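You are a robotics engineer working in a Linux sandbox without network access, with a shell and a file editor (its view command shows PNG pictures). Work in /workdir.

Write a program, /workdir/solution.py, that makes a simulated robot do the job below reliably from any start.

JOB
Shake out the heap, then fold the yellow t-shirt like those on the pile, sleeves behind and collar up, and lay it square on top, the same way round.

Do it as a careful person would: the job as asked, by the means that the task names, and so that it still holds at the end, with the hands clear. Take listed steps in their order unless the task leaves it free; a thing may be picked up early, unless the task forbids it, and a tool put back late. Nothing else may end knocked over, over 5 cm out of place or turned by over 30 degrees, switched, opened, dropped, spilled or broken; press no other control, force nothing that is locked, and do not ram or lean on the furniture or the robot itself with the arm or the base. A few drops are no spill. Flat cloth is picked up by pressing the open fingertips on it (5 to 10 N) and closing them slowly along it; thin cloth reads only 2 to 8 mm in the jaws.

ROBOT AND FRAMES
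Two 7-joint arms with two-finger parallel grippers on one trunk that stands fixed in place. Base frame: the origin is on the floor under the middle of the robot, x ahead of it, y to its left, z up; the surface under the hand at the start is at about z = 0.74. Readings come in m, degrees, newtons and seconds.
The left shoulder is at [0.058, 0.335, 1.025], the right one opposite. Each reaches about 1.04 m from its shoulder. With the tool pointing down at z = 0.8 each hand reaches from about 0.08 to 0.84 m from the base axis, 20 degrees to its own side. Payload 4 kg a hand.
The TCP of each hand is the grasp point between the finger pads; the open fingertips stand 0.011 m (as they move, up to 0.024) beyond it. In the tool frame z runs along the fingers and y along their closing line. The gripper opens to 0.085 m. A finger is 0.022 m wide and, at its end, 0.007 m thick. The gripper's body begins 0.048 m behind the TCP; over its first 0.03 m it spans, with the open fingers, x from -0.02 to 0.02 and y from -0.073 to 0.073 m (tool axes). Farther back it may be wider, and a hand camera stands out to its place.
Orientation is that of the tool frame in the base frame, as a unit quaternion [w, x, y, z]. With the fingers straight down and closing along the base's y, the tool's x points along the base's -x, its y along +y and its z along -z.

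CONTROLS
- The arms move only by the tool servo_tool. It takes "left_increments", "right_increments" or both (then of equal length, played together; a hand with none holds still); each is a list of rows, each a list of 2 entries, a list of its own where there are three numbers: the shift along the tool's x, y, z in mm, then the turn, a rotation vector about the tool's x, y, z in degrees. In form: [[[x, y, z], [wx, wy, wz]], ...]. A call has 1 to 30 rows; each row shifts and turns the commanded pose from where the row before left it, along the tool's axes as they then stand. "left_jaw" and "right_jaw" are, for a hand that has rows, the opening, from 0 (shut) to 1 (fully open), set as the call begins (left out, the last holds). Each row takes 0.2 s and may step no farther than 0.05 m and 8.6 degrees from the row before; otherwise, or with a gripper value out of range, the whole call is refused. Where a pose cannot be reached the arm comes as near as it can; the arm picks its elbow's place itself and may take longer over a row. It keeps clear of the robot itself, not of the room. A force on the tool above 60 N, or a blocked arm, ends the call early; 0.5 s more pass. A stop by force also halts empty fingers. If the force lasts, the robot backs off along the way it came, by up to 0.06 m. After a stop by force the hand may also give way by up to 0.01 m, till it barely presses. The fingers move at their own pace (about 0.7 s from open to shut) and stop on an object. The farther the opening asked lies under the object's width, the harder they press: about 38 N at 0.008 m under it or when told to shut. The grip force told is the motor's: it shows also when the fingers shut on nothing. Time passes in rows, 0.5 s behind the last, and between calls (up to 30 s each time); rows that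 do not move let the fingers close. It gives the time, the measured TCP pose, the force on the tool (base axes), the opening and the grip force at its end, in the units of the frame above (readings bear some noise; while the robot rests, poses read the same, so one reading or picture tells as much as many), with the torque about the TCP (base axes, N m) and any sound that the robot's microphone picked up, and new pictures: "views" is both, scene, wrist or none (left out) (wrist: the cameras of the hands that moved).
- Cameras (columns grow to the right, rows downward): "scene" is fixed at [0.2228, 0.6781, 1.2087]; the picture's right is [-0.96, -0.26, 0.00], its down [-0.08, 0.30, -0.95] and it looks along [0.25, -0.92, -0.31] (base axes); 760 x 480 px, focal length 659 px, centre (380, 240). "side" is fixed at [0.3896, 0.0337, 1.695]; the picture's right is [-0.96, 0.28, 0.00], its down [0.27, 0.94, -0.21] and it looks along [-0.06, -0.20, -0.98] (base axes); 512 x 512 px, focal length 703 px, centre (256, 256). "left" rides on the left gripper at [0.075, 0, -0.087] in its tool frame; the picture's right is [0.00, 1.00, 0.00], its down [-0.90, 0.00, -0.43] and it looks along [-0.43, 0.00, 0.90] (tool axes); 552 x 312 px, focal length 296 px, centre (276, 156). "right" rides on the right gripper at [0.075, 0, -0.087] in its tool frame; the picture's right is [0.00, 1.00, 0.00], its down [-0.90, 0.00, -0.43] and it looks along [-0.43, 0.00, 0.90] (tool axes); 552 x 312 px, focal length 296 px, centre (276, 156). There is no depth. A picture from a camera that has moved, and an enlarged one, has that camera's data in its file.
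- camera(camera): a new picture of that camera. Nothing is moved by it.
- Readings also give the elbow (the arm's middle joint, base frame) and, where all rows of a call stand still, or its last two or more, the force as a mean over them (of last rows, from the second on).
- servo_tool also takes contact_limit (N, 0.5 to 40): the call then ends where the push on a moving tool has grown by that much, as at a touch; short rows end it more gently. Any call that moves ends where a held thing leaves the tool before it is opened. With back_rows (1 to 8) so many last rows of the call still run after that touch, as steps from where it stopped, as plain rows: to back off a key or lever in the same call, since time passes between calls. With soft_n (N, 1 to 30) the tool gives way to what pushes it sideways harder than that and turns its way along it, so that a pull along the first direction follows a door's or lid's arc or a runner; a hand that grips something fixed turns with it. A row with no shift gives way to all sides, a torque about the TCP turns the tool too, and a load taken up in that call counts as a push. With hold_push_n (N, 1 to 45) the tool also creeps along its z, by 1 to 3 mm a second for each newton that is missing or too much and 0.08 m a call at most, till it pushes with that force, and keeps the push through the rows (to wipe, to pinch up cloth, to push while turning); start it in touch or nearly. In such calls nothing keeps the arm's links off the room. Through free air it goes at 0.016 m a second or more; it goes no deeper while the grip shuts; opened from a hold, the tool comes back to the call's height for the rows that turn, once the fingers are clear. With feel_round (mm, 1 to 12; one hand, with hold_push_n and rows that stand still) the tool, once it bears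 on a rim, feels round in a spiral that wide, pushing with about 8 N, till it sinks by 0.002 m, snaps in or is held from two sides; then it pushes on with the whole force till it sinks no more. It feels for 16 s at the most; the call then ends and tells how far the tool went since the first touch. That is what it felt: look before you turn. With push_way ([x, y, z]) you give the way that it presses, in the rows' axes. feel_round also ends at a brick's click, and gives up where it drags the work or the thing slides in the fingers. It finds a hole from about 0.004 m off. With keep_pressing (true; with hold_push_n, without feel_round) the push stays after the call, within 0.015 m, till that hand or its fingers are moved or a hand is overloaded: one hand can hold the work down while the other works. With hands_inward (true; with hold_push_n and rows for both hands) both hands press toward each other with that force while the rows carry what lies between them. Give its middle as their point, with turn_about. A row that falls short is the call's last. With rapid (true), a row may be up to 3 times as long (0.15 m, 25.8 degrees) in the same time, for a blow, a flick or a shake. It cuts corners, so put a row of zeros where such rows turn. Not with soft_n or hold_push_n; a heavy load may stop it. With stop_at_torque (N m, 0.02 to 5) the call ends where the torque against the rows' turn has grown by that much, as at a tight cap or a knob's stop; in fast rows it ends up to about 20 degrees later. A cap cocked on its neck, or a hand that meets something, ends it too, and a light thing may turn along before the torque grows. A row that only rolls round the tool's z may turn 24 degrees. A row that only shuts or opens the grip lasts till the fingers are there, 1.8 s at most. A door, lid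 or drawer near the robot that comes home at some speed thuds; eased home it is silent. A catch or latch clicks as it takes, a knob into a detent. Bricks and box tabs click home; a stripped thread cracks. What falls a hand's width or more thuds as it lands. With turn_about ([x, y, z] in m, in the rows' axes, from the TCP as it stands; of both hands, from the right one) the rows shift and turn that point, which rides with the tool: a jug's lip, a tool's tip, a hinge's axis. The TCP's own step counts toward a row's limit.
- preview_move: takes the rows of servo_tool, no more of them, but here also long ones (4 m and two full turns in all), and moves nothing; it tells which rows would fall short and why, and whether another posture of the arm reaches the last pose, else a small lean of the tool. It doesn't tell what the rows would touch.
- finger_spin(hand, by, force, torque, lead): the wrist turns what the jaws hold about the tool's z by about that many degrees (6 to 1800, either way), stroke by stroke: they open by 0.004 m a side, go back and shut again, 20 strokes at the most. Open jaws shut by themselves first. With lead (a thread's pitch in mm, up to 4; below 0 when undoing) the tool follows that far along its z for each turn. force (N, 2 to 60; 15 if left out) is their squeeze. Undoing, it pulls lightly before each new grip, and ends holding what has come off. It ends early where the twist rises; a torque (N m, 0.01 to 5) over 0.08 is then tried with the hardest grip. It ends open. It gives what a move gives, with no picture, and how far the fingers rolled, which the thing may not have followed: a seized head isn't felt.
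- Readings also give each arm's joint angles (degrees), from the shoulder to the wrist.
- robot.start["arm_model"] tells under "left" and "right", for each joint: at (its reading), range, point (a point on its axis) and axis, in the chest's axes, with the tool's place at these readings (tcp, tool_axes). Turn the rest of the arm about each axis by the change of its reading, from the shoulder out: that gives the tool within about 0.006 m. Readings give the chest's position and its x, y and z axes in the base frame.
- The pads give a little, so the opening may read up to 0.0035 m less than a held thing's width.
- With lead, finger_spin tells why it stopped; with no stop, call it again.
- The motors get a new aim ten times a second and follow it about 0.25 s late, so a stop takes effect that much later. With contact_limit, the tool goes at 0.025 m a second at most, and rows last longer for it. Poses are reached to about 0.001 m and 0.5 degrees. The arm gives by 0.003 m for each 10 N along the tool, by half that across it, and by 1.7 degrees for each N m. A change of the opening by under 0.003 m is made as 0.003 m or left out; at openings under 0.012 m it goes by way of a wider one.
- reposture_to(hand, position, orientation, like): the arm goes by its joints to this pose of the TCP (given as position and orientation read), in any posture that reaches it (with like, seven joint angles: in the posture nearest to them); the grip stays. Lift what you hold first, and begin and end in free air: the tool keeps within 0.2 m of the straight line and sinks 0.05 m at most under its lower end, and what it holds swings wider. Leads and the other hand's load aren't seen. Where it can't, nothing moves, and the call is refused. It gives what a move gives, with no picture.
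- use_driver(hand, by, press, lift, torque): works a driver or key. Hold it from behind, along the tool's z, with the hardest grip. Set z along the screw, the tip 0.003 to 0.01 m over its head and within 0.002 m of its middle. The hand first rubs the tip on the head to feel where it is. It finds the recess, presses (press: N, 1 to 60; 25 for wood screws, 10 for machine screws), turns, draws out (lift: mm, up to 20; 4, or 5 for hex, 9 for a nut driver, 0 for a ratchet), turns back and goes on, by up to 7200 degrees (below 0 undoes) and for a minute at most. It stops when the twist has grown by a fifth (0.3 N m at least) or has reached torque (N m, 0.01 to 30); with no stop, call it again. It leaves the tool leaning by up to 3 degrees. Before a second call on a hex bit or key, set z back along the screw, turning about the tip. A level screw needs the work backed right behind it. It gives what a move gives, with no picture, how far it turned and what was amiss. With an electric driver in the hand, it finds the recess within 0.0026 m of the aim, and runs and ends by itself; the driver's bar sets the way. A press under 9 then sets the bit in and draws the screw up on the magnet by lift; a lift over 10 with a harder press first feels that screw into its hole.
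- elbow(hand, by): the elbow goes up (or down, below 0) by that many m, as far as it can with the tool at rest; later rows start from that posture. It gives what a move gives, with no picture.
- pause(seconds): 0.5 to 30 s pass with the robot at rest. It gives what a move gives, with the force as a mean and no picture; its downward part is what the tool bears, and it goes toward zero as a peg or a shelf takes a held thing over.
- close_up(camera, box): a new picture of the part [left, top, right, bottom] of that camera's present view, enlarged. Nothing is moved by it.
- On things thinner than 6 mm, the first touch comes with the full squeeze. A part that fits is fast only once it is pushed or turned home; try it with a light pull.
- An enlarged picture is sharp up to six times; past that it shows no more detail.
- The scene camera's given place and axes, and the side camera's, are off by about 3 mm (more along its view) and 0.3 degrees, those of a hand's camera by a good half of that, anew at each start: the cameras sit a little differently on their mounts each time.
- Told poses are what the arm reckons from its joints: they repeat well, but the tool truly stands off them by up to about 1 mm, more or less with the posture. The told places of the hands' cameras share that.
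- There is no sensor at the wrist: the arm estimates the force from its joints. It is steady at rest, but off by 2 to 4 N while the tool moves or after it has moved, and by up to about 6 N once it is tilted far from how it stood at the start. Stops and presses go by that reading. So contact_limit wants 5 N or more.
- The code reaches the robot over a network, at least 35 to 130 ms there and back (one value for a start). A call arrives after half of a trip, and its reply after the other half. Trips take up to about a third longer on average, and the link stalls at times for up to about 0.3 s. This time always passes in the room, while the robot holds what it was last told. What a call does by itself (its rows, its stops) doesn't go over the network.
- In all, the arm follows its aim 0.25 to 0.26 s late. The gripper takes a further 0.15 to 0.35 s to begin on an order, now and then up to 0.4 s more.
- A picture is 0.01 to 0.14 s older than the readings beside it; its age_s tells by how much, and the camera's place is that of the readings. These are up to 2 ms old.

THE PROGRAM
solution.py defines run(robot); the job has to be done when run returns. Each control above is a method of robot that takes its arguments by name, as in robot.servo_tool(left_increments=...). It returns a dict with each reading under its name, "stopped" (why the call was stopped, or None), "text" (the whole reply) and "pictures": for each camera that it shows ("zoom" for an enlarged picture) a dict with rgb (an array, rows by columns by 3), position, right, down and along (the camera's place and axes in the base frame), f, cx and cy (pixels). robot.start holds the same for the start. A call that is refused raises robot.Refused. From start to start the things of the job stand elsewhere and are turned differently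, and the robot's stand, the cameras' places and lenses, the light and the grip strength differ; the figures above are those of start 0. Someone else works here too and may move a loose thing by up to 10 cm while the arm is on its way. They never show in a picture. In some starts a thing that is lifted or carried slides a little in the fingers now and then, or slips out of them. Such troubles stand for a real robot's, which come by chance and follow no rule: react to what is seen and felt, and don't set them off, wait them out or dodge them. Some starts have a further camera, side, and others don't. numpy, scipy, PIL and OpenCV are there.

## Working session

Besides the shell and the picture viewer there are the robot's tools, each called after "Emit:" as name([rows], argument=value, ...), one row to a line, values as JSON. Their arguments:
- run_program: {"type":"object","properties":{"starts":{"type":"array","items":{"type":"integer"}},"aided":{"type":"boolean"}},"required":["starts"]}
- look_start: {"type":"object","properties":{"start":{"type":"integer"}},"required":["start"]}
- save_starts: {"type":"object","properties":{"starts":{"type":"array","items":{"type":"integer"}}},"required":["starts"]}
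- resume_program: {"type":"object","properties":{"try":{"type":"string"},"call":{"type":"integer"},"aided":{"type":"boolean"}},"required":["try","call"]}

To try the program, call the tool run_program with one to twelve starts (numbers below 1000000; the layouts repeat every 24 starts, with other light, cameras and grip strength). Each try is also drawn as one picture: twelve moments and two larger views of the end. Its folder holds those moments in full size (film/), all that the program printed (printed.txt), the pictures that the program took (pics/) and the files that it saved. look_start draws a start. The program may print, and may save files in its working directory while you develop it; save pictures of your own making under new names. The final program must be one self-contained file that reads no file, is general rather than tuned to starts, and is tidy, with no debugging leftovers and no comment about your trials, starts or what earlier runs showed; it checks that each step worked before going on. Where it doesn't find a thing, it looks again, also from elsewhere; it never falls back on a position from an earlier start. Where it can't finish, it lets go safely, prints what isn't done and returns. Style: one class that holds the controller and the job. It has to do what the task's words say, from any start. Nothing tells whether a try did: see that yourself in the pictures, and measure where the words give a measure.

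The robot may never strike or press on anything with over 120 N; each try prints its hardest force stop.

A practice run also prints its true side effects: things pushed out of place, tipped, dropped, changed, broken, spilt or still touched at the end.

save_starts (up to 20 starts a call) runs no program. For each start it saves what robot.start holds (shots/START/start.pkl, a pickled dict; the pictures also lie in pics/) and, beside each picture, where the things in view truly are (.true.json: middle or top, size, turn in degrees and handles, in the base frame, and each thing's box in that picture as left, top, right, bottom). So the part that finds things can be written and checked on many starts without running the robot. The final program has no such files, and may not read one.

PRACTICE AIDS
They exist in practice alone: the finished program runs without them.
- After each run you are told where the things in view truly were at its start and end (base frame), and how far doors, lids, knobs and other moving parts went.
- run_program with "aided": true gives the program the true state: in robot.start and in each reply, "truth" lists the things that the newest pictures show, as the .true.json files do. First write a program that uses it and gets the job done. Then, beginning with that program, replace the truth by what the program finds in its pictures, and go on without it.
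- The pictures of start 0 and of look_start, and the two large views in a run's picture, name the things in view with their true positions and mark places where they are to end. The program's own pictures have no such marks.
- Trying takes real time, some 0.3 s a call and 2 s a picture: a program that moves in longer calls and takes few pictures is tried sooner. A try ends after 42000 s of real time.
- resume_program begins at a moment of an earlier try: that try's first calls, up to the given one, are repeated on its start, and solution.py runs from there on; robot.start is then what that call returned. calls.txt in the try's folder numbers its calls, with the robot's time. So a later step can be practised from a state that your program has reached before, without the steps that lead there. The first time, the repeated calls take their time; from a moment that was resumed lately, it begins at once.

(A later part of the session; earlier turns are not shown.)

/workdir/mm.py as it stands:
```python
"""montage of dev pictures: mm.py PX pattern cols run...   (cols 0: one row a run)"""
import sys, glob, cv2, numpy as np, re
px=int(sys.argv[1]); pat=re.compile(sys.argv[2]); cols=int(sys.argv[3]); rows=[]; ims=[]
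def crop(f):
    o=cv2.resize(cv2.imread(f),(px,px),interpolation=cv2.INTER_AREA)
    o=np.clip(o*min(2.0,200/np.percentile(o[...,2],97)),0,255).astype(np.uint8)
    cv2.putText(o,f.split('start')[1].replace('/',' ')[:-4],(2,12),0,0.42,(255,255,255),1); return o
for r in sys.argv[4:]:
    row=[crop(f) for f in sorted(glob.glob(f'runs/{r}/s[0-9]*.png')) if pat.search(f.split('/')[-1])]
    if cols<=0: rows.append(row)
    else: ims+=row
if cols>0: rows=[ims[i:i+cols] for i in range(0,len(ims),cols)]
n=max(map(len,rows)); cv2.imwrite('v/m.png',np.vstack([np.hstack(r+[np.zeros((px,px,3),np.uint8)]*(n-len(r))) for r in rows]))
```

```bash
cd /workdir; grep -v TRUTH runs/019_start21/log.txt | cut -c1-170 | head -40; ls runs/019_start21/pics; grep -E "NOTE|PRINT|PINCH|NOPLAN" runs/019_start8/log.txt | cut -c1-200; python3 mm.py 300 . 6 019_start8
```

```text
[    0   0.0] NOTE variant {'attempts': 1, 'CREASE_BITE': 0.038, 'relay': [(0.048, 25)]}
[   21   8.3] #1 reposture_to rows=0 {'hand': 'right'} 
[   39  16.4] #2 reposture_to rows=0 {'hand': 'left'} 
[   42  17.1] #3 servo_tool rows=1 {'views': 'wrist'} | l 0.4197 0.2800 1.3297 E -0.03 0.30 1.43 F 0.3 1.3 -2.3 w 85.3 | r 0.4202 -0.2799 1.3296 E -0.03 -0.31 1.43 F 1.1 
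[   49  19.9] #4 servo_tool rows=4 {'rapid': True} | l 0.3606 0.3301 1.0843 E 0.05 0.33 1.45 F 0.1 0.0 0.0 w 85.3 | r 0.4292 -0.4652 1.1727 E 0.03 -0.32 1.45 F -1.4 1.9 -
[   53  21.4] #5 servo_tool rows=1 {'views': 'wrist'} | r 0.4285 -0.4663 1.1726 E 0.03 -0.32 1.45 F -0.4 1.8 -4.0 w 85.3 
[   57  23.3] #6 servo_tool rows=2 {'rapid': True} | l 0.3610 0.3304 1.0845 E 0.05 0.33 1.45 F -0.1 0.0 -0.6 w 85.3 | r 0.4292 -0.3072 1.1715 E -0.00 -0.32 1.44 F -1.6 0.
[   61  24.8] #7 servo_tool rows=1 {'views': 'wrist'} | r 0.4289 -0.3058 1.1717 E -0.00 -0.32 1.44 F -1.5 -0.2 -1.4 w 85.3 
[   70  28.8] #8 reposture_to rows=0 {'hand': 'left'} 
[   76  31.2] #9 reposture_to rows=0 {'hand': 'right'} 
[   80  32.8] #10 servo_tool rows=1 {'views': 'wrist'} | l 0.4202 0.1299 1.3297 E 0.05 0.34 1.45 F 0.1 0.7 -1.4 w 85.3 | r 0.4200 -0.4299 1.3296 E -0.02 -0.34 1.44 F 0.0 
[   92  37.0] #11 reposture_to rows=0 {'hand': 'right'} 
[  104  40.8] #12 reposture_to rows=0 {'hand': 'left'} 
[  108  41.5] #13 servo_tool rows=1 {'views': 'wrist'} | l 0.4202 0.4303 1.3299 E -0.02 0.34 1.44 F 0.7 1.8 -1.7 w 85.3 | r 0.4200 -0.1300 1.3295 E 0.05 -0.34 1.45 F -1.0
[  116  44.7] #14 servo_tool rows=4 {'rapid': True} | l 0.3614 0.3293 1.0833 E 0.05 0.34 1.45 F 1.7 -0.5 0.1 w 85.3 | r 0.4332 -0.4648 1.1710 E 0.03 -0.33 1.45 F 1.7 0.9 
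[  122  46.2] #15 servo_tool rows=1 {'views': 'wrist'} | r 0.4329 -0.4658 1.1712 E 0.03 -0.33 1.45 F 1.0 1.5 -2.0 w 85.3 
[  127  48.1] #16 servo_tool rows=2 {'rapid': True} | l 0.3615 0.3292 1.0833 E 0.05 0.34 1.45 F 1.5 -0.5 0.2 w 85.3 | r 0.4323 -0.3063 1.1718 E 0.00 -0.33 1.44 F -1.8 0.9
[  132  49.6] #17 servo_tool rows=1 {'views': 'wrist'} | r 0.4323 -0.3063 1.1717 E 0.00 -0.33 1.44 F -1.8 1.0 -3.6 w 85.3 
[  132  49.6] Traceback (most recent call last):
  File "solution.py", line 1329, in dev_run
    d.work(V.get("attempts", 3))
    ~~~~~~^^^^^^^^^^^^^^^^^^^^^^
  File "solution.py", line 1164, in work
    self.survey()
    ~~~~~~~~~~~^^
  File "solution.py", line 637, in survey
    raise GiveUp("the table with the pile of folded shirts is not to be seen")
<run_path>.GiveUp: the table with the pile of folded shirts is not to be seen

000_left.json
000_left.png
000_right.json
000_right.png
000_scene.json
000_scene.png
000_side.json
000_side.png
005_left.json
005_left.png
005_right.json
005_right.png
007_right.json
007_right.png
010_right.json
010_right.png
014_left.json
014_left.png
014_right.json
014_right.png
018_left.json
018_left.png
018_right.json
018_right.png
021_right.json
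021_right.png
023_right.json
023_right.png
[    0   0.0] NOTE variant {'attempts': 1, 'CREASE_BITE': 0.048, 'relay': [(0.038, 25)]}
[   75  25.1] NOTE 0.314 0.884 -0.456 0.532 R([ 0.584 -0.264] -8.1 L0.185 W0.174) 0.789 0.11 R([0.554 0.15 ] -145.0 L0.385 W0.285) [-145, -150, -135, -140, 145]
[  110  37.3] NOTE hem None
[  110  37.3] PINCH {'l': ([0.548, 0.103], 0, 0), 'r': ([0.689, -0.019], 0, 0)}
[  392  50.4] NOTE held [0.0041, 0.0041]  (0, 0)
[  641  59.2] PRINT Shaking out anew: the cloth is not in the fingers
[  971  83.0] NOTE hem None
[  971  83.0] PINCH {'l': ([0.444, 0.072], 0, 0), 'r': ([0.621, 0.064], 0, 0)}
[ 1214  92.4] NOTE held [0.0043, 0.0032]  (0, 0)
[ 1519 100.3] NOTE span 0.296
[ 2015 117.7] NOTE hem R([0.496 0.114] -0.7 L0.272 W0.282)
[ 2015 117.7] NOPLAN the arms have no room (0, 0) {'l': ([0.38, 0.24], [0.71, 0.28]), 'r': ([0.38, -0.03], [0.46, 0.32])}
[ 2015 117.7] NOPLAN the arms have no room (0, 0) {'l': ([0.38, 0.24], [0.46, -0.1]), 'r': ([0.38, -0.03], [0.71, -0.06])}
[ 2015 117.7] NOPLAN the arms have no room (0, 0) {'l': ([0.38, 0.24], [0.46, -0.04]), 'r': ([0.38, -0.03], [0.71, 0.0])}
[ 2015 117.7] NOPLAN the arms have no room (0, 0) {'l': ([0.38, 0.24], [0.46, 0.02]), 'r': ([0.38, -0.03], [0.71, 0.06])}
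[ 2015 117.7] NOPLAN the arms have no room (0, 0) {'l': ([0.38, 0.24], [0.46, 0.08]), 'r': ([0.38, -0.03], [0.71, 0.12])}
[ 2015 117.7] PINCH {'l': ([0.381, 0.239], 0, 0), 'r': ([0.379, -0.034], 0, 0)}
[ 2336 131.7] NOTE held [0.0067, 0.0029]  (0, 0)
[ 2468 136.0] NOTE span 0.277
[ 2630 141.1] PRINT Shaking out anew: the arms would meet
[ 2732 158.1] NOTE hem None
[ 2732 158.1] PINCH {'l': ([0.65, 0.19], 0, 0), 'r': ([0.636, -0.029], 0, 0)}
[ 2970 171.1] NOTE held [0.0035, 0.0049]  (0, 0)
[ 3130 177.9] NOTE span 0.347
[ 3430 194.4] NOTE hem None
[ 3430 194.4] PINCH {'l': ([0.365, 0.25], 0, 0), 'r': ([0.716, 0.072], 10, 18)}
[ 3671 208.4] NOTE held [0.0043, 0.0041]  (0, 0)
[ 3804 213.4] NOTE span 0.465
[ 4172 230.5] NOTE hem R([0.47  0.144] 168.8 L0.303 W0.288)
```

View /workdir/v/m.png

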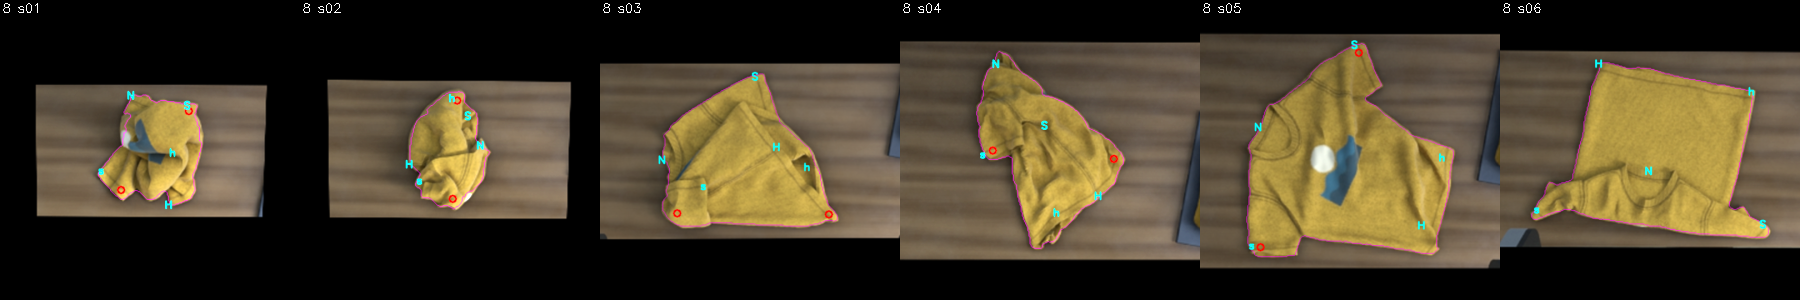

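```bash
cd /workdir; ls; wc -l src/*; cat src/a_head.py
```

```text
__pycache__
ba.py
base.py
cp.py
cr.py
ds.py
e16.py
e17.py
e18.py
e18b.py
ed.py
exp1.py
exp2.py
exp3.py
exp4.py
fl.py
fw.py
g1.py
gen.py
gp.py
hc.py
hd.py
hf.py
hs.py
kin.py
m.py
mk.sh
mk_mock.py
mk_mock2.py
mk_run.sh
mk_run2.sh
mm.py
mock.py
mont.py
mv.py
off.py
ortho.py
pf.py
pf2.py
pics
pk.py
po.py
pr.py
runs
sf.py
shots
sk.py
solution.py
src
src_v1
src_v10
src_v2
src_v3
src_v4
src_v5
src_v6
src_v7
src_v8
src_v9
st.py
start0
stp.py
strip.py
sw.py
sy.py
t1.py
t10.py
t11.py
t12.py
t13.py
t14.py
t15.py
t16.py
t2.py
t3.py
t4.py
t5.py
t6.py
t7.py
t8.py
t9.py
v
  233 src/a_head.py
  337 src/b_motion.py
  259 src/c_vision.py
  344 src/d_job.py
   13 src/x_exp.py
   10 src/y_final.py
    6 src/y_gen.py
    3 src/y_run.py
  159 src/z_dev.py
 1364 total
"""Shake out a heaped t-shirt, fold it like the ones on the pile and lay it on top."""
import contextlib
import itertools
from typing import NamedTuple

import cv2
import numpy as np
from scipy import ndimage, optimize
from scipy.spatial.transform import Rotation

LEFT, RIGHT = HANDS = ("left", "right")
OTHER = {LEFT: RIGHT, RIGHT: LEFT}
SIDE = {LEFT: 1.0, RIGHT: -1.0}
SHOULDER = {hand: np.array([0.058, 0.335 * SIDE[hand], 1.025]) for hand in HANDS}
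UPPER_ARM, FOREARM, HAND_LENGTH = 0.421, 0.314, 0.334
ELBOW_UP = [0, 3, -8, 57, 0, 100, -8]
FINGERS_DOWN = Rotation.from_quat([0, 1, 0, 0])
HAND_BALLS = np.array([     # x, y, z in the tool's axes and radius of balls that enclose the hand and its camera
    [0, 0, 0.005, 0.018], [0, 0.03, -0.03, 0.025], [0, -0.03, -0.03, 0.025], [0, 0.038, -0.07, 0.028], [0, -0.038, -0.07, 0.028],
    [0, 0, -0.11, 0.045], [0, 0, -0.16, 0.05], [0, 0, -0.21, 0.055], [0, 0, -0.26, 0.055], [0, 0, -0.31, 0.06],
    [0.075, 0.028, -0.1, 0.03], [0.075, -0.028, -0.1, 0.03]])

TABLE_Z = 0.74
TIP = 0.024                 # shut fingertips beyond the TCP
OPEN = 0.085
CELL = 0.002                # cell size of the maps seen from above
MAP = np.stack(np.meshgrid(np.arange(1.06, 0.12, -CELL), np.arange(1.0, -0.9, -CELL), indexing="ij"), -1)

FARTHEST = 0.965            # how far from its shoulder a hand still works on the table
FARTHEST_ON_PILE = 0.995    # ... and on the pile
EMPTY = 0.0005              # shut fingers that read less than this hold nothing
THIN = 0.0013               # ... less than this, no more than an edge
ALL_LAYERS = 0.0055         # ... and less than this at the crease, not the folded sides
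PUSH = 7.0                  # force of the fingertips on the cloth in a pinch
SPREAD_BITE = 0.03          # opening of the fingers for a pinch: to shake the shirt out,
SIDE_BITE = 0.026           # ... to fold a side,
HALF_BITE = 0.03            # ... to fold it in half
CREASE_BITE = 0.038         # ... and to carry it by its crease
CREASE_INSET = 0.018        # how far from its ends the crease is pinched
MOST_LEAN = 28              # a hand that leans farther shoves a side along instead of turning it over
HEM_ALLOWANCE = 0.002       # how far beyond the pile's edge a side is creased at the hem
ARMHOLE_ALLOWANCE = 0.003   # ... and at the armhole
SIDE_STROKE = 0.012         # how far the opened fingers stroke a folded side flat
HALF_ROLLS = (0, 0)         # how the hands are turned from the way of the half fold, at its start and its end
SLEEVE_GRIP = 0.042         # how far beyond the body a sleeve is pinched at the most
UPPER_SHARE = 0.53          # the share of the shirt's length that shows on top when it is folded
DRAG = 0.025                # how far the folded shirt is drawn along as it is laid on the pile

HALF_LANDING = 0.02
HALF_INSET = 0.006
MOST_DRAW = 0.12

SHIRT_WIDTH, SHIRT_LENGTH, SLEEVE_SPAN, COLLAR_WIDTH = 0.285, 0.385, 0.445, 0.09
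ARMHOLE = 0.09              # from the collar's end of the shirt down to the middle of the armhole


class Setback(Exception):
    """A step did not come off; the shirt has to be looked at anew."""


class GiveUp(Exception):
    """The job cannot be finished."""


class Plan(NamedTuple):
    """By hand: where it pinches, where it takes the cloth, its turn from the line of the pair and its tilt in the pinch."""
    points: dict
    goals: dict
    twist: dict
    tilts: dict


def unit(v):
    v = np.asarray(v, float)
    return v / (np.linalg.norm(v) + 1e-12)


def across(v):
    """The plane vector v turned a quarter turn to the left."""
    return np.array([-v[1], v[0]])


def distance(a, b):
    return float(np.linalg.norm(np.asarray(a) - b))


def heading(v):
    return float(np.degrees(np.arctan2(v[1], v[0])))


def bearing(points):
    """How far the line between the two hands' points is turned from lying crosswise before the robot."""
    return heading(-across(points[LEFT] - points[RIGHT])) if len(points) == 2 else 0.0


def reach(hand, point):
    return distance(point, SHOULDER[hand][:2])


def effort(points):
    """How awkward it is for the hands to work at their points: far out, cramped or one behind the other."""
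    reaches = np.array([reach(hand, point) for hand, point in points.items()])
    strain = (reaches / 0.8) ** 6 + (0.28 / reaches) ** 4 + 100 * np.maximum(reaches + 0.02 - FARTHEST, 0)
    return float(strain.sum() + (bearing(points) / 80) ** 2)


def direction(degrees):
    return np.array([np.cos(np.radians(degrees)), np.sin(np.radians(degrees))])


def above(xy, height):
    """The place so high over a point of the table."""
    return np.array([xy[0], xy[1], TABLE_Z + height])


def disc(radius):
    size = 2 * int(round(radius / CELL)) + 1
    return cv2.getStructuringElement(cv2.MORPH_ELLIPSE, (size, size))


def morph(mask, operation, radius):
    return cv2.morphologyEx(mask.astype(np.uint8), operation, disc(radius)) > 0


def blobs(mask, least_area):
    """The connected parts of a map mask, largest first."""
    count, labels, stats, _ = cv2.connectedComponentsWithStats(mask.astype(np.uint8))
    order = sorted(range(1, count), key=lambda i: -stats[i, cv2.CC_STAT_AREA])
    return [labels == i for i in order if stats[i, cv2.CC_STAT_AREA] * CELL ** 2 >= least_area]


def area(mask):
    return float(mask.sum()) * CELL ** 2


def cell_of(xy):
    """Row and column of plane points in the maps."""
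    return (MAP[0, 0] - np.asarray(xy)) / CELL


def outline(mask):
    contours, _ = cv2.findContours(mask.astype(np.uint8), cv2.RETR_EXTERNAL, cv2.CHAIN_APPROX_NONE)
    cells = max(contours, key=len)[:, 0]
    return MAP[cells[:, 1], cells[:, 0]]


def sample(values, places):
    """A map's values at plane points."""
    return ndimage.map_coordinates(values, np.moveaxis(cell_of(places), -1, 0), order=1, mode="nearest")


def tip(mask, way, depth=0.035):
    """The middle of the part of a mask that reaches farthest along a direction."""
    end = mask & (MAP @ way > (MAP[mask] @ way).max() - depth)
    return MAP[max(blobs(end, 0), key=lambda part: (MAP[part] @ way).max())].mean(0)


class Rectangle(NamedTuple):
    """A shirt's place on the table; up points to its collar."""
    middle: np.ndarray
    up: np.ndarray
    length: float
    width: float

    def local(self, points):
        return (points - self.middle) @ self.up, (points - self.middle) @ across(self.up)

    def point(self, along, aside):
        return self.middle + self.up * along + across(self.up) * aside

    def points(self, pairs):
        return self.point(pairs[:, :1], pairs[:, 1:])

    def corners(self):
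        return self.points(np.array([(1, 1), (1, -1), (-1, -1), (-1, 1)]) * (self.length / 2, self.width / 2))

    def outside(self, points):
        """How far points lie beyond the edges."""
        along, aside = self.local(points)
        return np.maximum(abs(along) - self.length / 2, abs(aside) - self.width / 2)


def end_of(mask, frame, aside):
    """How far along a frame a mask reaches under the whole width of a finger that stands so far aside."""
    along, offset = frame.local(MAP[mask])
    return min(along[abs(offset - aside - shift) < 0.003].max() for shift in (-0.008, 0, 0.008))


def shoulder_grips(mask, frame, depth):
    """Two places so deep inside the shoulders of a shirt whose sides are folded, as (along, aside) in its frame."""
    along, aside = frame.local(MAP[mask])
    top, half, grips = frame.length / 2, frame.width / 2, []
    for side in (1, -1):
        edge = min((side * aside[abs(top - along - below) < 0.003]).max() for below in (0.045, 0.06))
        out = side * np.clip(edge - 0.018, half - 0.03, half - 0.016)
        grips.append((np.clip(end_of(mask, frame, out), top - 0.04, top - 0.018) - depth, out))
    return np.array(grips)


def fit_rectangle(mask, up):
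    """The rectangle that the outline of a mask follows; up is roughly the way of its length."""
    points, middle = outline(mask), MAP[mask].mean(0)
    for _ in range(4):
        along, aside = (points - middle) @ up, (points - middle) @ across(up)
        flanks = [(abs(along) < 0.32 * np.ptp(along)) & (aside * sign > 0) for sign in (1, -1)]
        ends = [(abs(aside) < 0.065) & (along * sign > 0.35 * np.ptp(along)) for sign in (1, -1)]
        if min(part.sum() for part in flanks + ends) < 3:
            raise Setback("the outline is no rectangle")
        slants = [np.polyfit(along[side], aside[side], 1)[0] for side in flanks]
        if np.ptp(along) < 0.3:
            slants.append(-np.polyfit(aside[ends[1]], along[ends[1]], 1)[0])
        left, right = np.median(aside[flanks[0]]), np.median(aside[flanks[1]])
        top, bottom = along[ends[0]].max(), np.percentile(along[ends[1]], 25)
        middle = middle + up * (top + bottom) / 2 + across(up) * (left + right) / 2
        up = unit(up + across(up) * np.mean(slants))
    return Rectangle(middle, up, top - bottom, left - right)


class Folder:
    """The controller of the two arms and the job that they do."""

    def __init__(self, robot):
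        self.robot = robot
        self.reading = robot.start
        self.aim = {}
        self.yaw = {hand: 180.0 * SIDE[hand] for hand in HANDS}
        self.holding = set()
        self.twist = {}
        self.chance = np.random.default_rng(0)
        self.spreads_left = 16
        self.near = self.far = self.left_end = self.right_end = self.on_table = None
        self.pile = self.pile_top = self.pile_print = self.work_y = self.flat_places = None
        self.take_measured_poses(HANDS)
```

```bash
cd /workdir; cat src/b_motion.py
```

```text
    # ------------------------------------------------------------------ moving the arms

    def take_measured_poses(self, hands):
        for hand in hands:
            w, x, y, z = self.reading[hand + "_orientation"]
            self.aim[hand] = (np.array(self.reading[hand + "_position"]), Rotation.from_quat([x, y, z, w]))

    def tips(self, hand):
        """Where the shut fingertips are aimed."""
        position, rotation = self.aim[hand]
        return position + rotation.apply([0, 0, TIP])

    @staticmethod
    def attitude(hand, place, yaw, tilt=(0, 0)):
        """Fingers down, turned by yaw; their tips lean by the plane vector tilt (degrees), and out or in as far as reach needs."""
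        offset = np.asarray(place) - SHOULDER[hand]
        outward, leans = unit(offset[:2]), np.radians(np.arange(-200, 400) * 0.2)
        tilts = np.radians(tilt) + leans[:, None] * outward
        angles = np.linalg.norm(tilts, axis=1)
        wrists = offset - HAND_LENGTH * np.c_[tilts * np.sinc(angles / np.pi)[:, None], -np.cos(angles)]
        span = np.linalg.norm(wrists, axis=1)
        bend = np.arccos(np.clip((span ** 2 + FOREARM ** 2 - UPPER_ARM ** 2) / (2 * span * FOREARM), -1, 1))
        kink = np.arctan2(wrists[:, 2], wrists[:, :2] @ outward) - bend + np.pi / 2 - tilts @ outward
        strain = np.maximum(span - 0.715, 0) + np.maximum(0.27 - span, 0) + 0.1 * np.maximum(kink - np.radians(106), 0)
        x, y = tilts[np.argmin(strain + 1e-4 * abs(leans))]
        return Rotation.from_rotvec([y, -x, 0]) * Rotation.from_euler("z", yaw, degrees=True) * FINGERS_DOWN

    @staticmethod
    def clearance(poses):
        """The gap between the two arms with their hands at these TCP poses."""
        balls = []
        for hand, (position, rotation) in poses.items():
            wrist = position + rotation.apply([0, 0, TIP - HAND_LENGTH])
            line, span = unit(wrist - SHOULDER[hand]), distance(wrist, SHOULDER[hand])
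            ahead = min((UPPER_ARM ** 2 - FOREARM ** 2 + span ** 2) / (2 * span), UPPER_ARM)
            elbow = SHOULDER[hand] + line * ahead + unit([0, 0, 1] - line * line[2]) * np.sqrt(UPPER_ARM ** 2 - ahead ** 2)
            middles = np.r_[position + rotation.apply(HAND_BALLS[:, :3]), np.linspace(wrist, elbow, 6), np.linspace(elbow, SHOULDER[hand], 6)]
            balls.append((middles, np.r_[HAND_BALLS[:, 3], np.full(12, 0.06)]))
        (first, first_radii), (second, second_radii) = balls
        return float((np.linalg.norm(first[:, None] - second, axis=-1) - first_radii[:, None] - second_radii).min())

    def leeway(self, position, rotation):
        """The gap from the body of a hand at this TCP pose to the wall behind the table, and to the pile unless it works there."""
        middles, radii = position + rotation.apply(HAND_BALLS[1:, :3]), HAND_BALLS[1:, 3]
        gaps = self.far - middles[:, 0]
        if self.pile.outside((position + rotation.apply([0, 0, TIP]))[:2]) > 0.042:
            gaps = np.minimum(gaps, np.maximum(middles[:, 2] - self.pile_top, self.pile.outside(middles[:, :2])))
        return float((gaps - radii).min())

    def send(self, poses, jaws=None, **options):
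        """Play one TCP pose a row for each hand. Returns whether all rows were run."""
        count = len(next(iter(poses.values())))
        for first in range(0, count, 30):
            arguments = dict(options)
            for hand, sequence in poses.items():
                rows = []
                for position, rotation in sequence[first:first + 30]:
                    last_position, last_rotation = self.aim[hand]
                    back = last_rotation.inv()
                    rows.append([(1000 * back.apply(position - last_position)).tolist(),
                                 (back * rotation).as_rotvec(degrees=True).tolist()])
                    self.aim[hand] = (position, rotation)
                arguments[hand + "_increments"] = rows
                if jaws and hand in jaws:
                    arguments[hand + "_jaw"] = float(jaws[hand] / OPEN)
            self.reading = self.robot.servo_tool(**arguments)
            astray = max(distance(self.reading[hand + "_position"], self.aim[hand][0]) for hand in poses)
            fell_short = any("out of reach" in key for key in self.reading)
            if self.reading["stopped"] or fell_short or astray > 0.02 or "hold_push_n" in options:
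                self.take_measured_poses(poses)
            if self.reading["stopped"] or astray > 0.02:
                return False
        return True

    def stand(self, hands, rows, jaws=None, **options):
        return self.send({hand: [self.aim[hand]] * rows for hand in hands}, jaws, **options)

    def travel(self, routes, step=0.04, jaws=None, **options):
        """Move the fingertips together through their stations, each (place, yaw or None[, tilt])."""
        rapid = step > 0.045
        most_turn, most_shift = (np.radians(16.0), 0.145) if rapid else (np.radians(8.5), 0.049)
        poses, yaws = {hand: [self.aim[hand]] for hand in routes}, dict(self.yaw)
        for stations in zip(*routes.values()):
            legs = {}
            for hand, (place, yaw, *tilt) in zip(routes, stations):
                position, rotation = poses[hand][-1]
                start = position + rotation.apply([0, 0, TIP])
                yaw = yaws[hand] if yaw is None else yaw
                deviation = (rotation * self.attitude(hand, start, yaws[hand]).inv()).as_rotvec()
                legs[hand] = (start, np.asarray(place, float), yaws[hand], yaw, np.array(tilt[0] if tilt else (0, 0)), deviation)
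                yaws[hand] = yaw
            count = max(1, *(int(np.ceil(distance(leg[0], leg[1]) / step - 1e-6)) for leg in legs.values()))
            while True:
                rows = {hand: [self.pose_on_leg(hand, leg, (i + 1) / count) for i in range(count)] for hand, leg in legs.items()}
                pairs = [pair for hand in routes for pair in zip(poses[hand][-1:] + rows[hand], rows[hand])]
                if all((a[1].inv() * b[1]).magnitude() <= most_turn and distance(a[0], b[0]) <= most_shift for a, b in pairs):
                    break
                count += 1
                if count > 90:
                    raise Setback("a hand cannot be led that way")
            for hand in routes:
                poses[hand] += rows[hand]
        least = min(self.clearance(self.aim) - 0.002, 0.0)
        if any(self.clearance({**self.aim, **dict(zip(poses, row))}) < least for row in zip(*poses.values())):
            raise Setback("the arms would meet")
        self.yaw = yaws
        if rapid:
            options["rapid"] = True
        return self.send({hand: sequence[1:] for hand, sequence in poses.items()}, jaws, **options)

    def pose_on_leg(self, hand, leg, share):
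        start, end, first_yaw, last_yaw, tilt, deviation = leg
        place = start + (end - start) * share
        rotation = self.attitude(hand, place, first_yaw + (last_yaw - first_yaw) * share, tilt * share)
        rotation = Rotation.from_rotvec(deviation * (1 - share)) * rotation
        return place - rotation.apply([0, 0, TIP]), rotation

    def withdraw(self, shift=0.0):
        """Raise the empty hands high over the table, elbows up and wrists in the middle of their range."""
        for hand in HANDS:
            position, rotation = self.aim[hand]
            if position[2] < TABLE_Z + 0.15:
                self.send({hand: [(position + [0, 0, rise], rotation) for rise in (0.04, 0.08, 0.12)]}, {hand: OPEN})
        for hand in sorted(HANDS, key=lambda hand: -SIDE[hand] * self.aim[hand][0][1]):
            place = np.array([0.434, 0.28 * SIDE[hand] + shift, 1.31])
            if distance(self.tips(hand), place) < 0.005:
                continue
            self.yaw[hand] = 180.0 * SIDE[hand]
            rotation = self.attitude(hand, place, self.yaw[hand], (35, 0))
            x, y, z, w = rotation.as_quat()
            self.reading = self.robot.reposture_to(hand=hand, position=(place - rotation.apply([0, 0, TIP])).tolist(),
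                                                   orientation=[w, x, y, z], like=ELBOW_UP)
            self.take_measured_poses([hand])

    def approach(self, routes, jaws):
        """Move the empty hands quickly along their routes; if an arm is in the way, once more from high over the table."""
        for _ in range(2):
            with contextlib.suppress(Setback):
                if self.travel(routes, 0.1, jaws):
                    return
            self.withdraw()
        raise Setback("a hand does not get to its place")

    def raise_elbows(self):
        """Bring an elbow that has sagged toward the other arm back up over its own."""
        for hand in HANDS:
            position, rotation = self.aim[hand]
            wrist = position + rotation.apply([0, 0, TIP - HAND_LENGTH])
            outward = SIDE[hand] * across(unit((wrist - SHOULDER[hand])[:2]))
            if (self.reading[hand + "_elbow"] - SHOULDER[hand])[:2] @ outward < -0.07:
                with contextlib.suppress(self.robot.Refused):
                    self.reading = self.robot.elbow(hand=hand, by=0.1)

    @staticmethod
    def park_pose(hand, y):
        """Where a hand waits while the other works about this far to the side."""
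        return np.array([0.36, SIDE[hand] * np.clip(0.5 + SIDE[hand] * y, 0.33, 0.75), 1.06]), 160.0 * SIDE[hand]

    # ------------------------------------------------------------------ handling cloth

    def is_empty(self, hand):
        return self.reading[hand + "_width"] < EMPTY

    def check_hold(self):
        if any(self.is_empty(hand) for hand in self.holding):
            raise Setback("the cloth is not in the fingers")

    def stations(self, points, height, tilts=None, twist=None):
        """A station for each hand over its point. A pair turns with the line between its points and splays when close.

        With tilts, the fingertips stay level.
        """
        result = {}
        for hand, point in points.items():
            yaw, tilt = bearing(points) + (twist or self.twist)[hand], np.array(tilts[hand] if tilts else (0, 0), float)
            if len(points) == 2:
                inward = points[OTHER[hand]] - point
                axis = direction(yaw) if tilts else unit(inward)
                splay = np.clip((0.25 - np.linalg.norm(inward)) * 160, 0, 18) * np.clip(1.4 * unit(inward) @ axis, -1, 1)
                tilt += axis * np.sign(splay) * max(abs(splay) - max(np.sign(splay) * tilt @ axis, 0), 0)
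            result[hand] = (above(point, height[hand] if isinstance(height, dict) else height), yaw, tilt)
        return result

    @staticmethod
    def rolled(angles, points, way, roll):
        """The angles of a pair of hands once each has rolled its inner side so far toward a plane vector."""
        if len(points) == 1:
            return angles
        return {hand: angles[hand] + roll * np.sign(across(points[OTHER[hand]] - points[hand]) @ way) for hand in points}

    def lead(self, course, step=0.04):
        """Move the hands through a course of (points, height[, tilts[, twist]])."""
        stations = [self.stations(*moment) for moment in course]
        arrived = self.travel({hand: [each[hand] for each in stations] for hand in stations[0]}, step)
        self.check_hold()
        if not arrived:
            raise Setback("a move was cut short")

    @staticmethod
    def level_stance(hand, point, closing):
        """A closing direction near the given one, and a tilt, that reach a point with both fingertips level."""
        changes, leans = (grid.ravel() for grid in np.meshgrid(np.arange(-90, 91, 10), np.arange(-60, 61, 3), indexing="ij"))
        free = direction(heading(closing) + changes + 90)
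        fingers = np.c_[(free * np.sin(np.radians(leans))).T, -np.cos(np.radians(leans))]
        span = np.linalg.norm(above(point, 0) - SHOULDER[hand] - HAND_LENGTH * fingers, axis=1)
        costs = np.where((span > 0.27) & (span < 0.713), abs(changes) + abs(leans) + leans ** 2 / 60, np.inf)
        best = np.argmin(costs)
        if np.isinf(costs[best]):
            raise Setback("the cloth is out of reach")
        return heading(closing) + changes[best], free[:, best] * leans[best]

    def plan_grips(self, points, closing, goals, rolls=(0, 0)):
        """Twists and tilts for a pinch that leave the wrists room to go on to the goals, and the arms room beside each other.

        A pair may be rolled from the closing direction, by one angle at the points and another at the goals.
        """
        lines = self.rolled(dict.fromkeys(points, heading(closing)), points, closing, rolls[0])
        changes = self.rolled(dict.fromkeys(points, 0), points, closing, rolls[1] - rolls[0])
        choices, tilts = {}, {}
        for hand, point in points.items():
            line, tilts[hand] = self.level_stance(hand, point, direction(lines[hand]))

            def strain(twist):
                return max(abs(twist + change + bearing(at) - 178 * SIDE[hand] - heading(at[hand] - SHOULDER[hand][:2]))
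                           for at, change in ((points, 0), (goals, changes[hand])))

            twists = sorted((line - 90 - bearing(points) + 180 * k for k in range(-4, 5)), key=strain)
            if strain(twists[0]) > 160 or reach(hand, goals[hand]) > (FARTHEST_ON_PILE if self.pile.outside(goals[hand]) < 0 else FARTHEST):
                raise Setback("a hand cannot get from the cloth to its goal")
            choices[hand] = twists[:2 if strain(twists[1]) < 160 else 1]

        def poses(*moment):
            turns = {hand: (place, self.attitude(hand, place, *rest)) for hand, (place, *rest) in self.stations(*moment).items()}
            return {hand: (place - turn.apply([0, 0, TIP]), turn) for hand, (place, turn) in turns.items()}

        def gap(twist):
            moments = [poses(points, 0.0, tilts, twist), poses(points, 0.15, tilts, twist)]
            for share, height in ((0.3, 0.16), (0.6, 0.18), (1, 0.05)) if any(rolls) else ((1, 0.05),):
                moments.append(poses({hand: points[hand] + share * (goals[hand] - points[hand]) for hand in points}, height, None,
                                     {hand: twist[hand] + share * changes[hand] for hand in points}))
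            gaps = [self.leeway(*pose) + 0.004 for moment in moments for pose in moment.values()]
            gaps += [self.clearance(moment) for moment in moments if len(moment) == 2]
            return min(gaps + [0.03])

        twist = max((dict(zip(choices, pair)) for pair in itertools.product(*choices.values())), key=gap)
        if gap(twist) < 0.006:
            raise Setback("the arms have no room")
        return twist, tilts

    def share_out(self, points, closing, goals, rolls=(0, 0)):
        """Which hand takes which of one or two points to its goal, as a Plan; None if the arms cannot."""
        options = [(dict(zip(hands, points)), dict(zip(hands, goals))) for hands in itertools.permutations(HANDS, len(points))]
        for option in sorted(options, key=lambda option: sum(map(effort, option))):
            if max(abs(bearing(at)) for at in option) < 110:
                with contextlib.suppress(Setback):
                    return Plan(*option, *self.plan_grips(option[0], closing, option[1], rolls))
        return None

    def nudge(self, shifts, jaws=None):
        """Shift the fingertips by one offset a row from where they are, turning the hands only as far as reach needs."""
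        poses = {}
        for hand, rows in shifts.items():
            start, rotation = self.tips(hand), self.aim[hand][1]
            fingers = rotation.apply([0, 0, 1])
            tilt = unit(fingers[:2]) * np.degrees(np.arccos(min(-fingers[2], 1)))
            relative = self.attitude(hand, start, 0, tilt).inv() * rotation
            turns = [self.attitude(hand, start + shift, 0, tilt) * relative for shift in rows]
            poses[hand] = [(start + shift - turn.apply([0, 0, TIP]), turn) for shift, turn in zip(rows, turns)]
        self.send(poses, jaws)

    def pinch(self, plan, bite, inside, height=0.004, least=THIN):
        """Press each hand's open fingertips on the cloth at its point and shut them.

        A hand that gets less than the least thickness tries again, wider and nearer to the point inside. Returns the points that are held.
        """
        points, _, self.twist, tilts = plan
        routes = {hand: [station] for hand, station in self.stations(points, height + 0.1, tilts).items()}
        for hand in set(HANDS) - set(points):
            routes[hand] = [self.park_pose(hand, points[OTHER[hand]][1])]
        self.approach(routes, dict.fromkeys(points, bite))
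        if len(points) == 2:
            self.raise_elbows()
        self.lead([(points, height + rise, tilts) for rise in (0.03, 0.01, 0.0)])
        points, empty = dict(points), list(points)
        for attempt in range(3):
            if attempt:
                steps = {hand: 0.011 * unit(inside - points[hand]) for hand in empty}
                points.update({hand: points[hand] + step for hand, step in steps.items()})
                self.nudge({hand: [np.r_[step * share, rise] for share, rise in ((0, 0.02), (0, 0.03), (1, 0.03), (1, 0.02), (1, 0.01), (1, 0.004))]
                            for hand, step in steps.items()}, dict.fromkeys(empty, bite + 0.01 * attempt))
            self.stand(empty, 3, hold_push_n=PUSH)
            self.stand(empty, 2, dict.fromkeys(empty, 0.0), hold_push_n=PUSH)
            empty = [hand for hand in empty if self.reading[hand + "_width"] < least]
            if not empty:
                break
        self.holding = set(points)
        self.check_hold()
        return points

    def let_go(self, stroke=(0, 0), opening=0.018):
        """Open the fingers, stroke the pinched bit flat along a plane vector and rise."""
        hands = sorted(self.holding)
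        self.holding = set()
        if hands:
            self.stand(hands, 2, dict.fromkeys(hands, opening))
            shifts = [np.r_[stroke, 0] / 2, *(np.r_[stroke, rise] for rise in (0, 0.02, 0.055, 0.09))]
            self.nudge(dict.fromkeys(hands, shifts))

    def put_down(self):
        """Lay whatever is still in the fingers on the free part of the table, let go and withdraw."""
        hands = [hand for hand in sorted(self.holding) if not self.is_empty(hand)]
        places = {hand: self.tips(hand) for hand in hands}
        if hands and max(place[2] for place in places.values()) > TABLE_Z + 0.04:
            shift = np.array([self.near + 0.22, self.work_y]) - np.mean(list(places.values()), axis=0)[:2]
            with contextlib.suppress(Setback):
                for hand in self.holding.difference(hands):
                    self.travel({hand: [(self.tips(hand) + [0, 0, 0.08], None), self.park_pose(hand, self.work_y)]}, 0.1, {hand: OPEN})
            with contextlib.suppress(Setback):
                self.travel({hand: [(np.r_[place[:2], max(place[2], TABLE_Z + 0.45)], None), (above(place[:2] + shift + [0.08, 0], 0.45), None),
                                    (above(place[:2] + shift - [0.08, 0], 0.03), None)] for hand, place in places.items()})
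        self.let_go(opening=0.04)
        self.withdraw()

    def shake(self, depth=0.11, times=2):
        strokes = {hand: [(self.aim[hand][0] - [0, 0, depth], self.aim[hand][1]), self.aim[hand]] * times
                   for hand in sorted(self.holding)}
        self.send(strokes, rapid=True)
        self.check_hold()

    def stretch(self, most, slack=0.012):
        """Draw the two hands apart until the cloth between them is taut. Returns the span to hold it with."""
        left, right = self.tips(LEFT), self.tips(RIGHT)
        way = unit(left - right) * max(most - distance(left, right), 0.004) / 2
        taut = not self.travel({LEFT: [(left + way, None)], RIGHT: [(right - way, None)]}, 0.005, contact_limit=5.0)
        self.check_hold()
        return distance(self.tips(LEFT), self.tips(RIGHT)) - slack * taut
```

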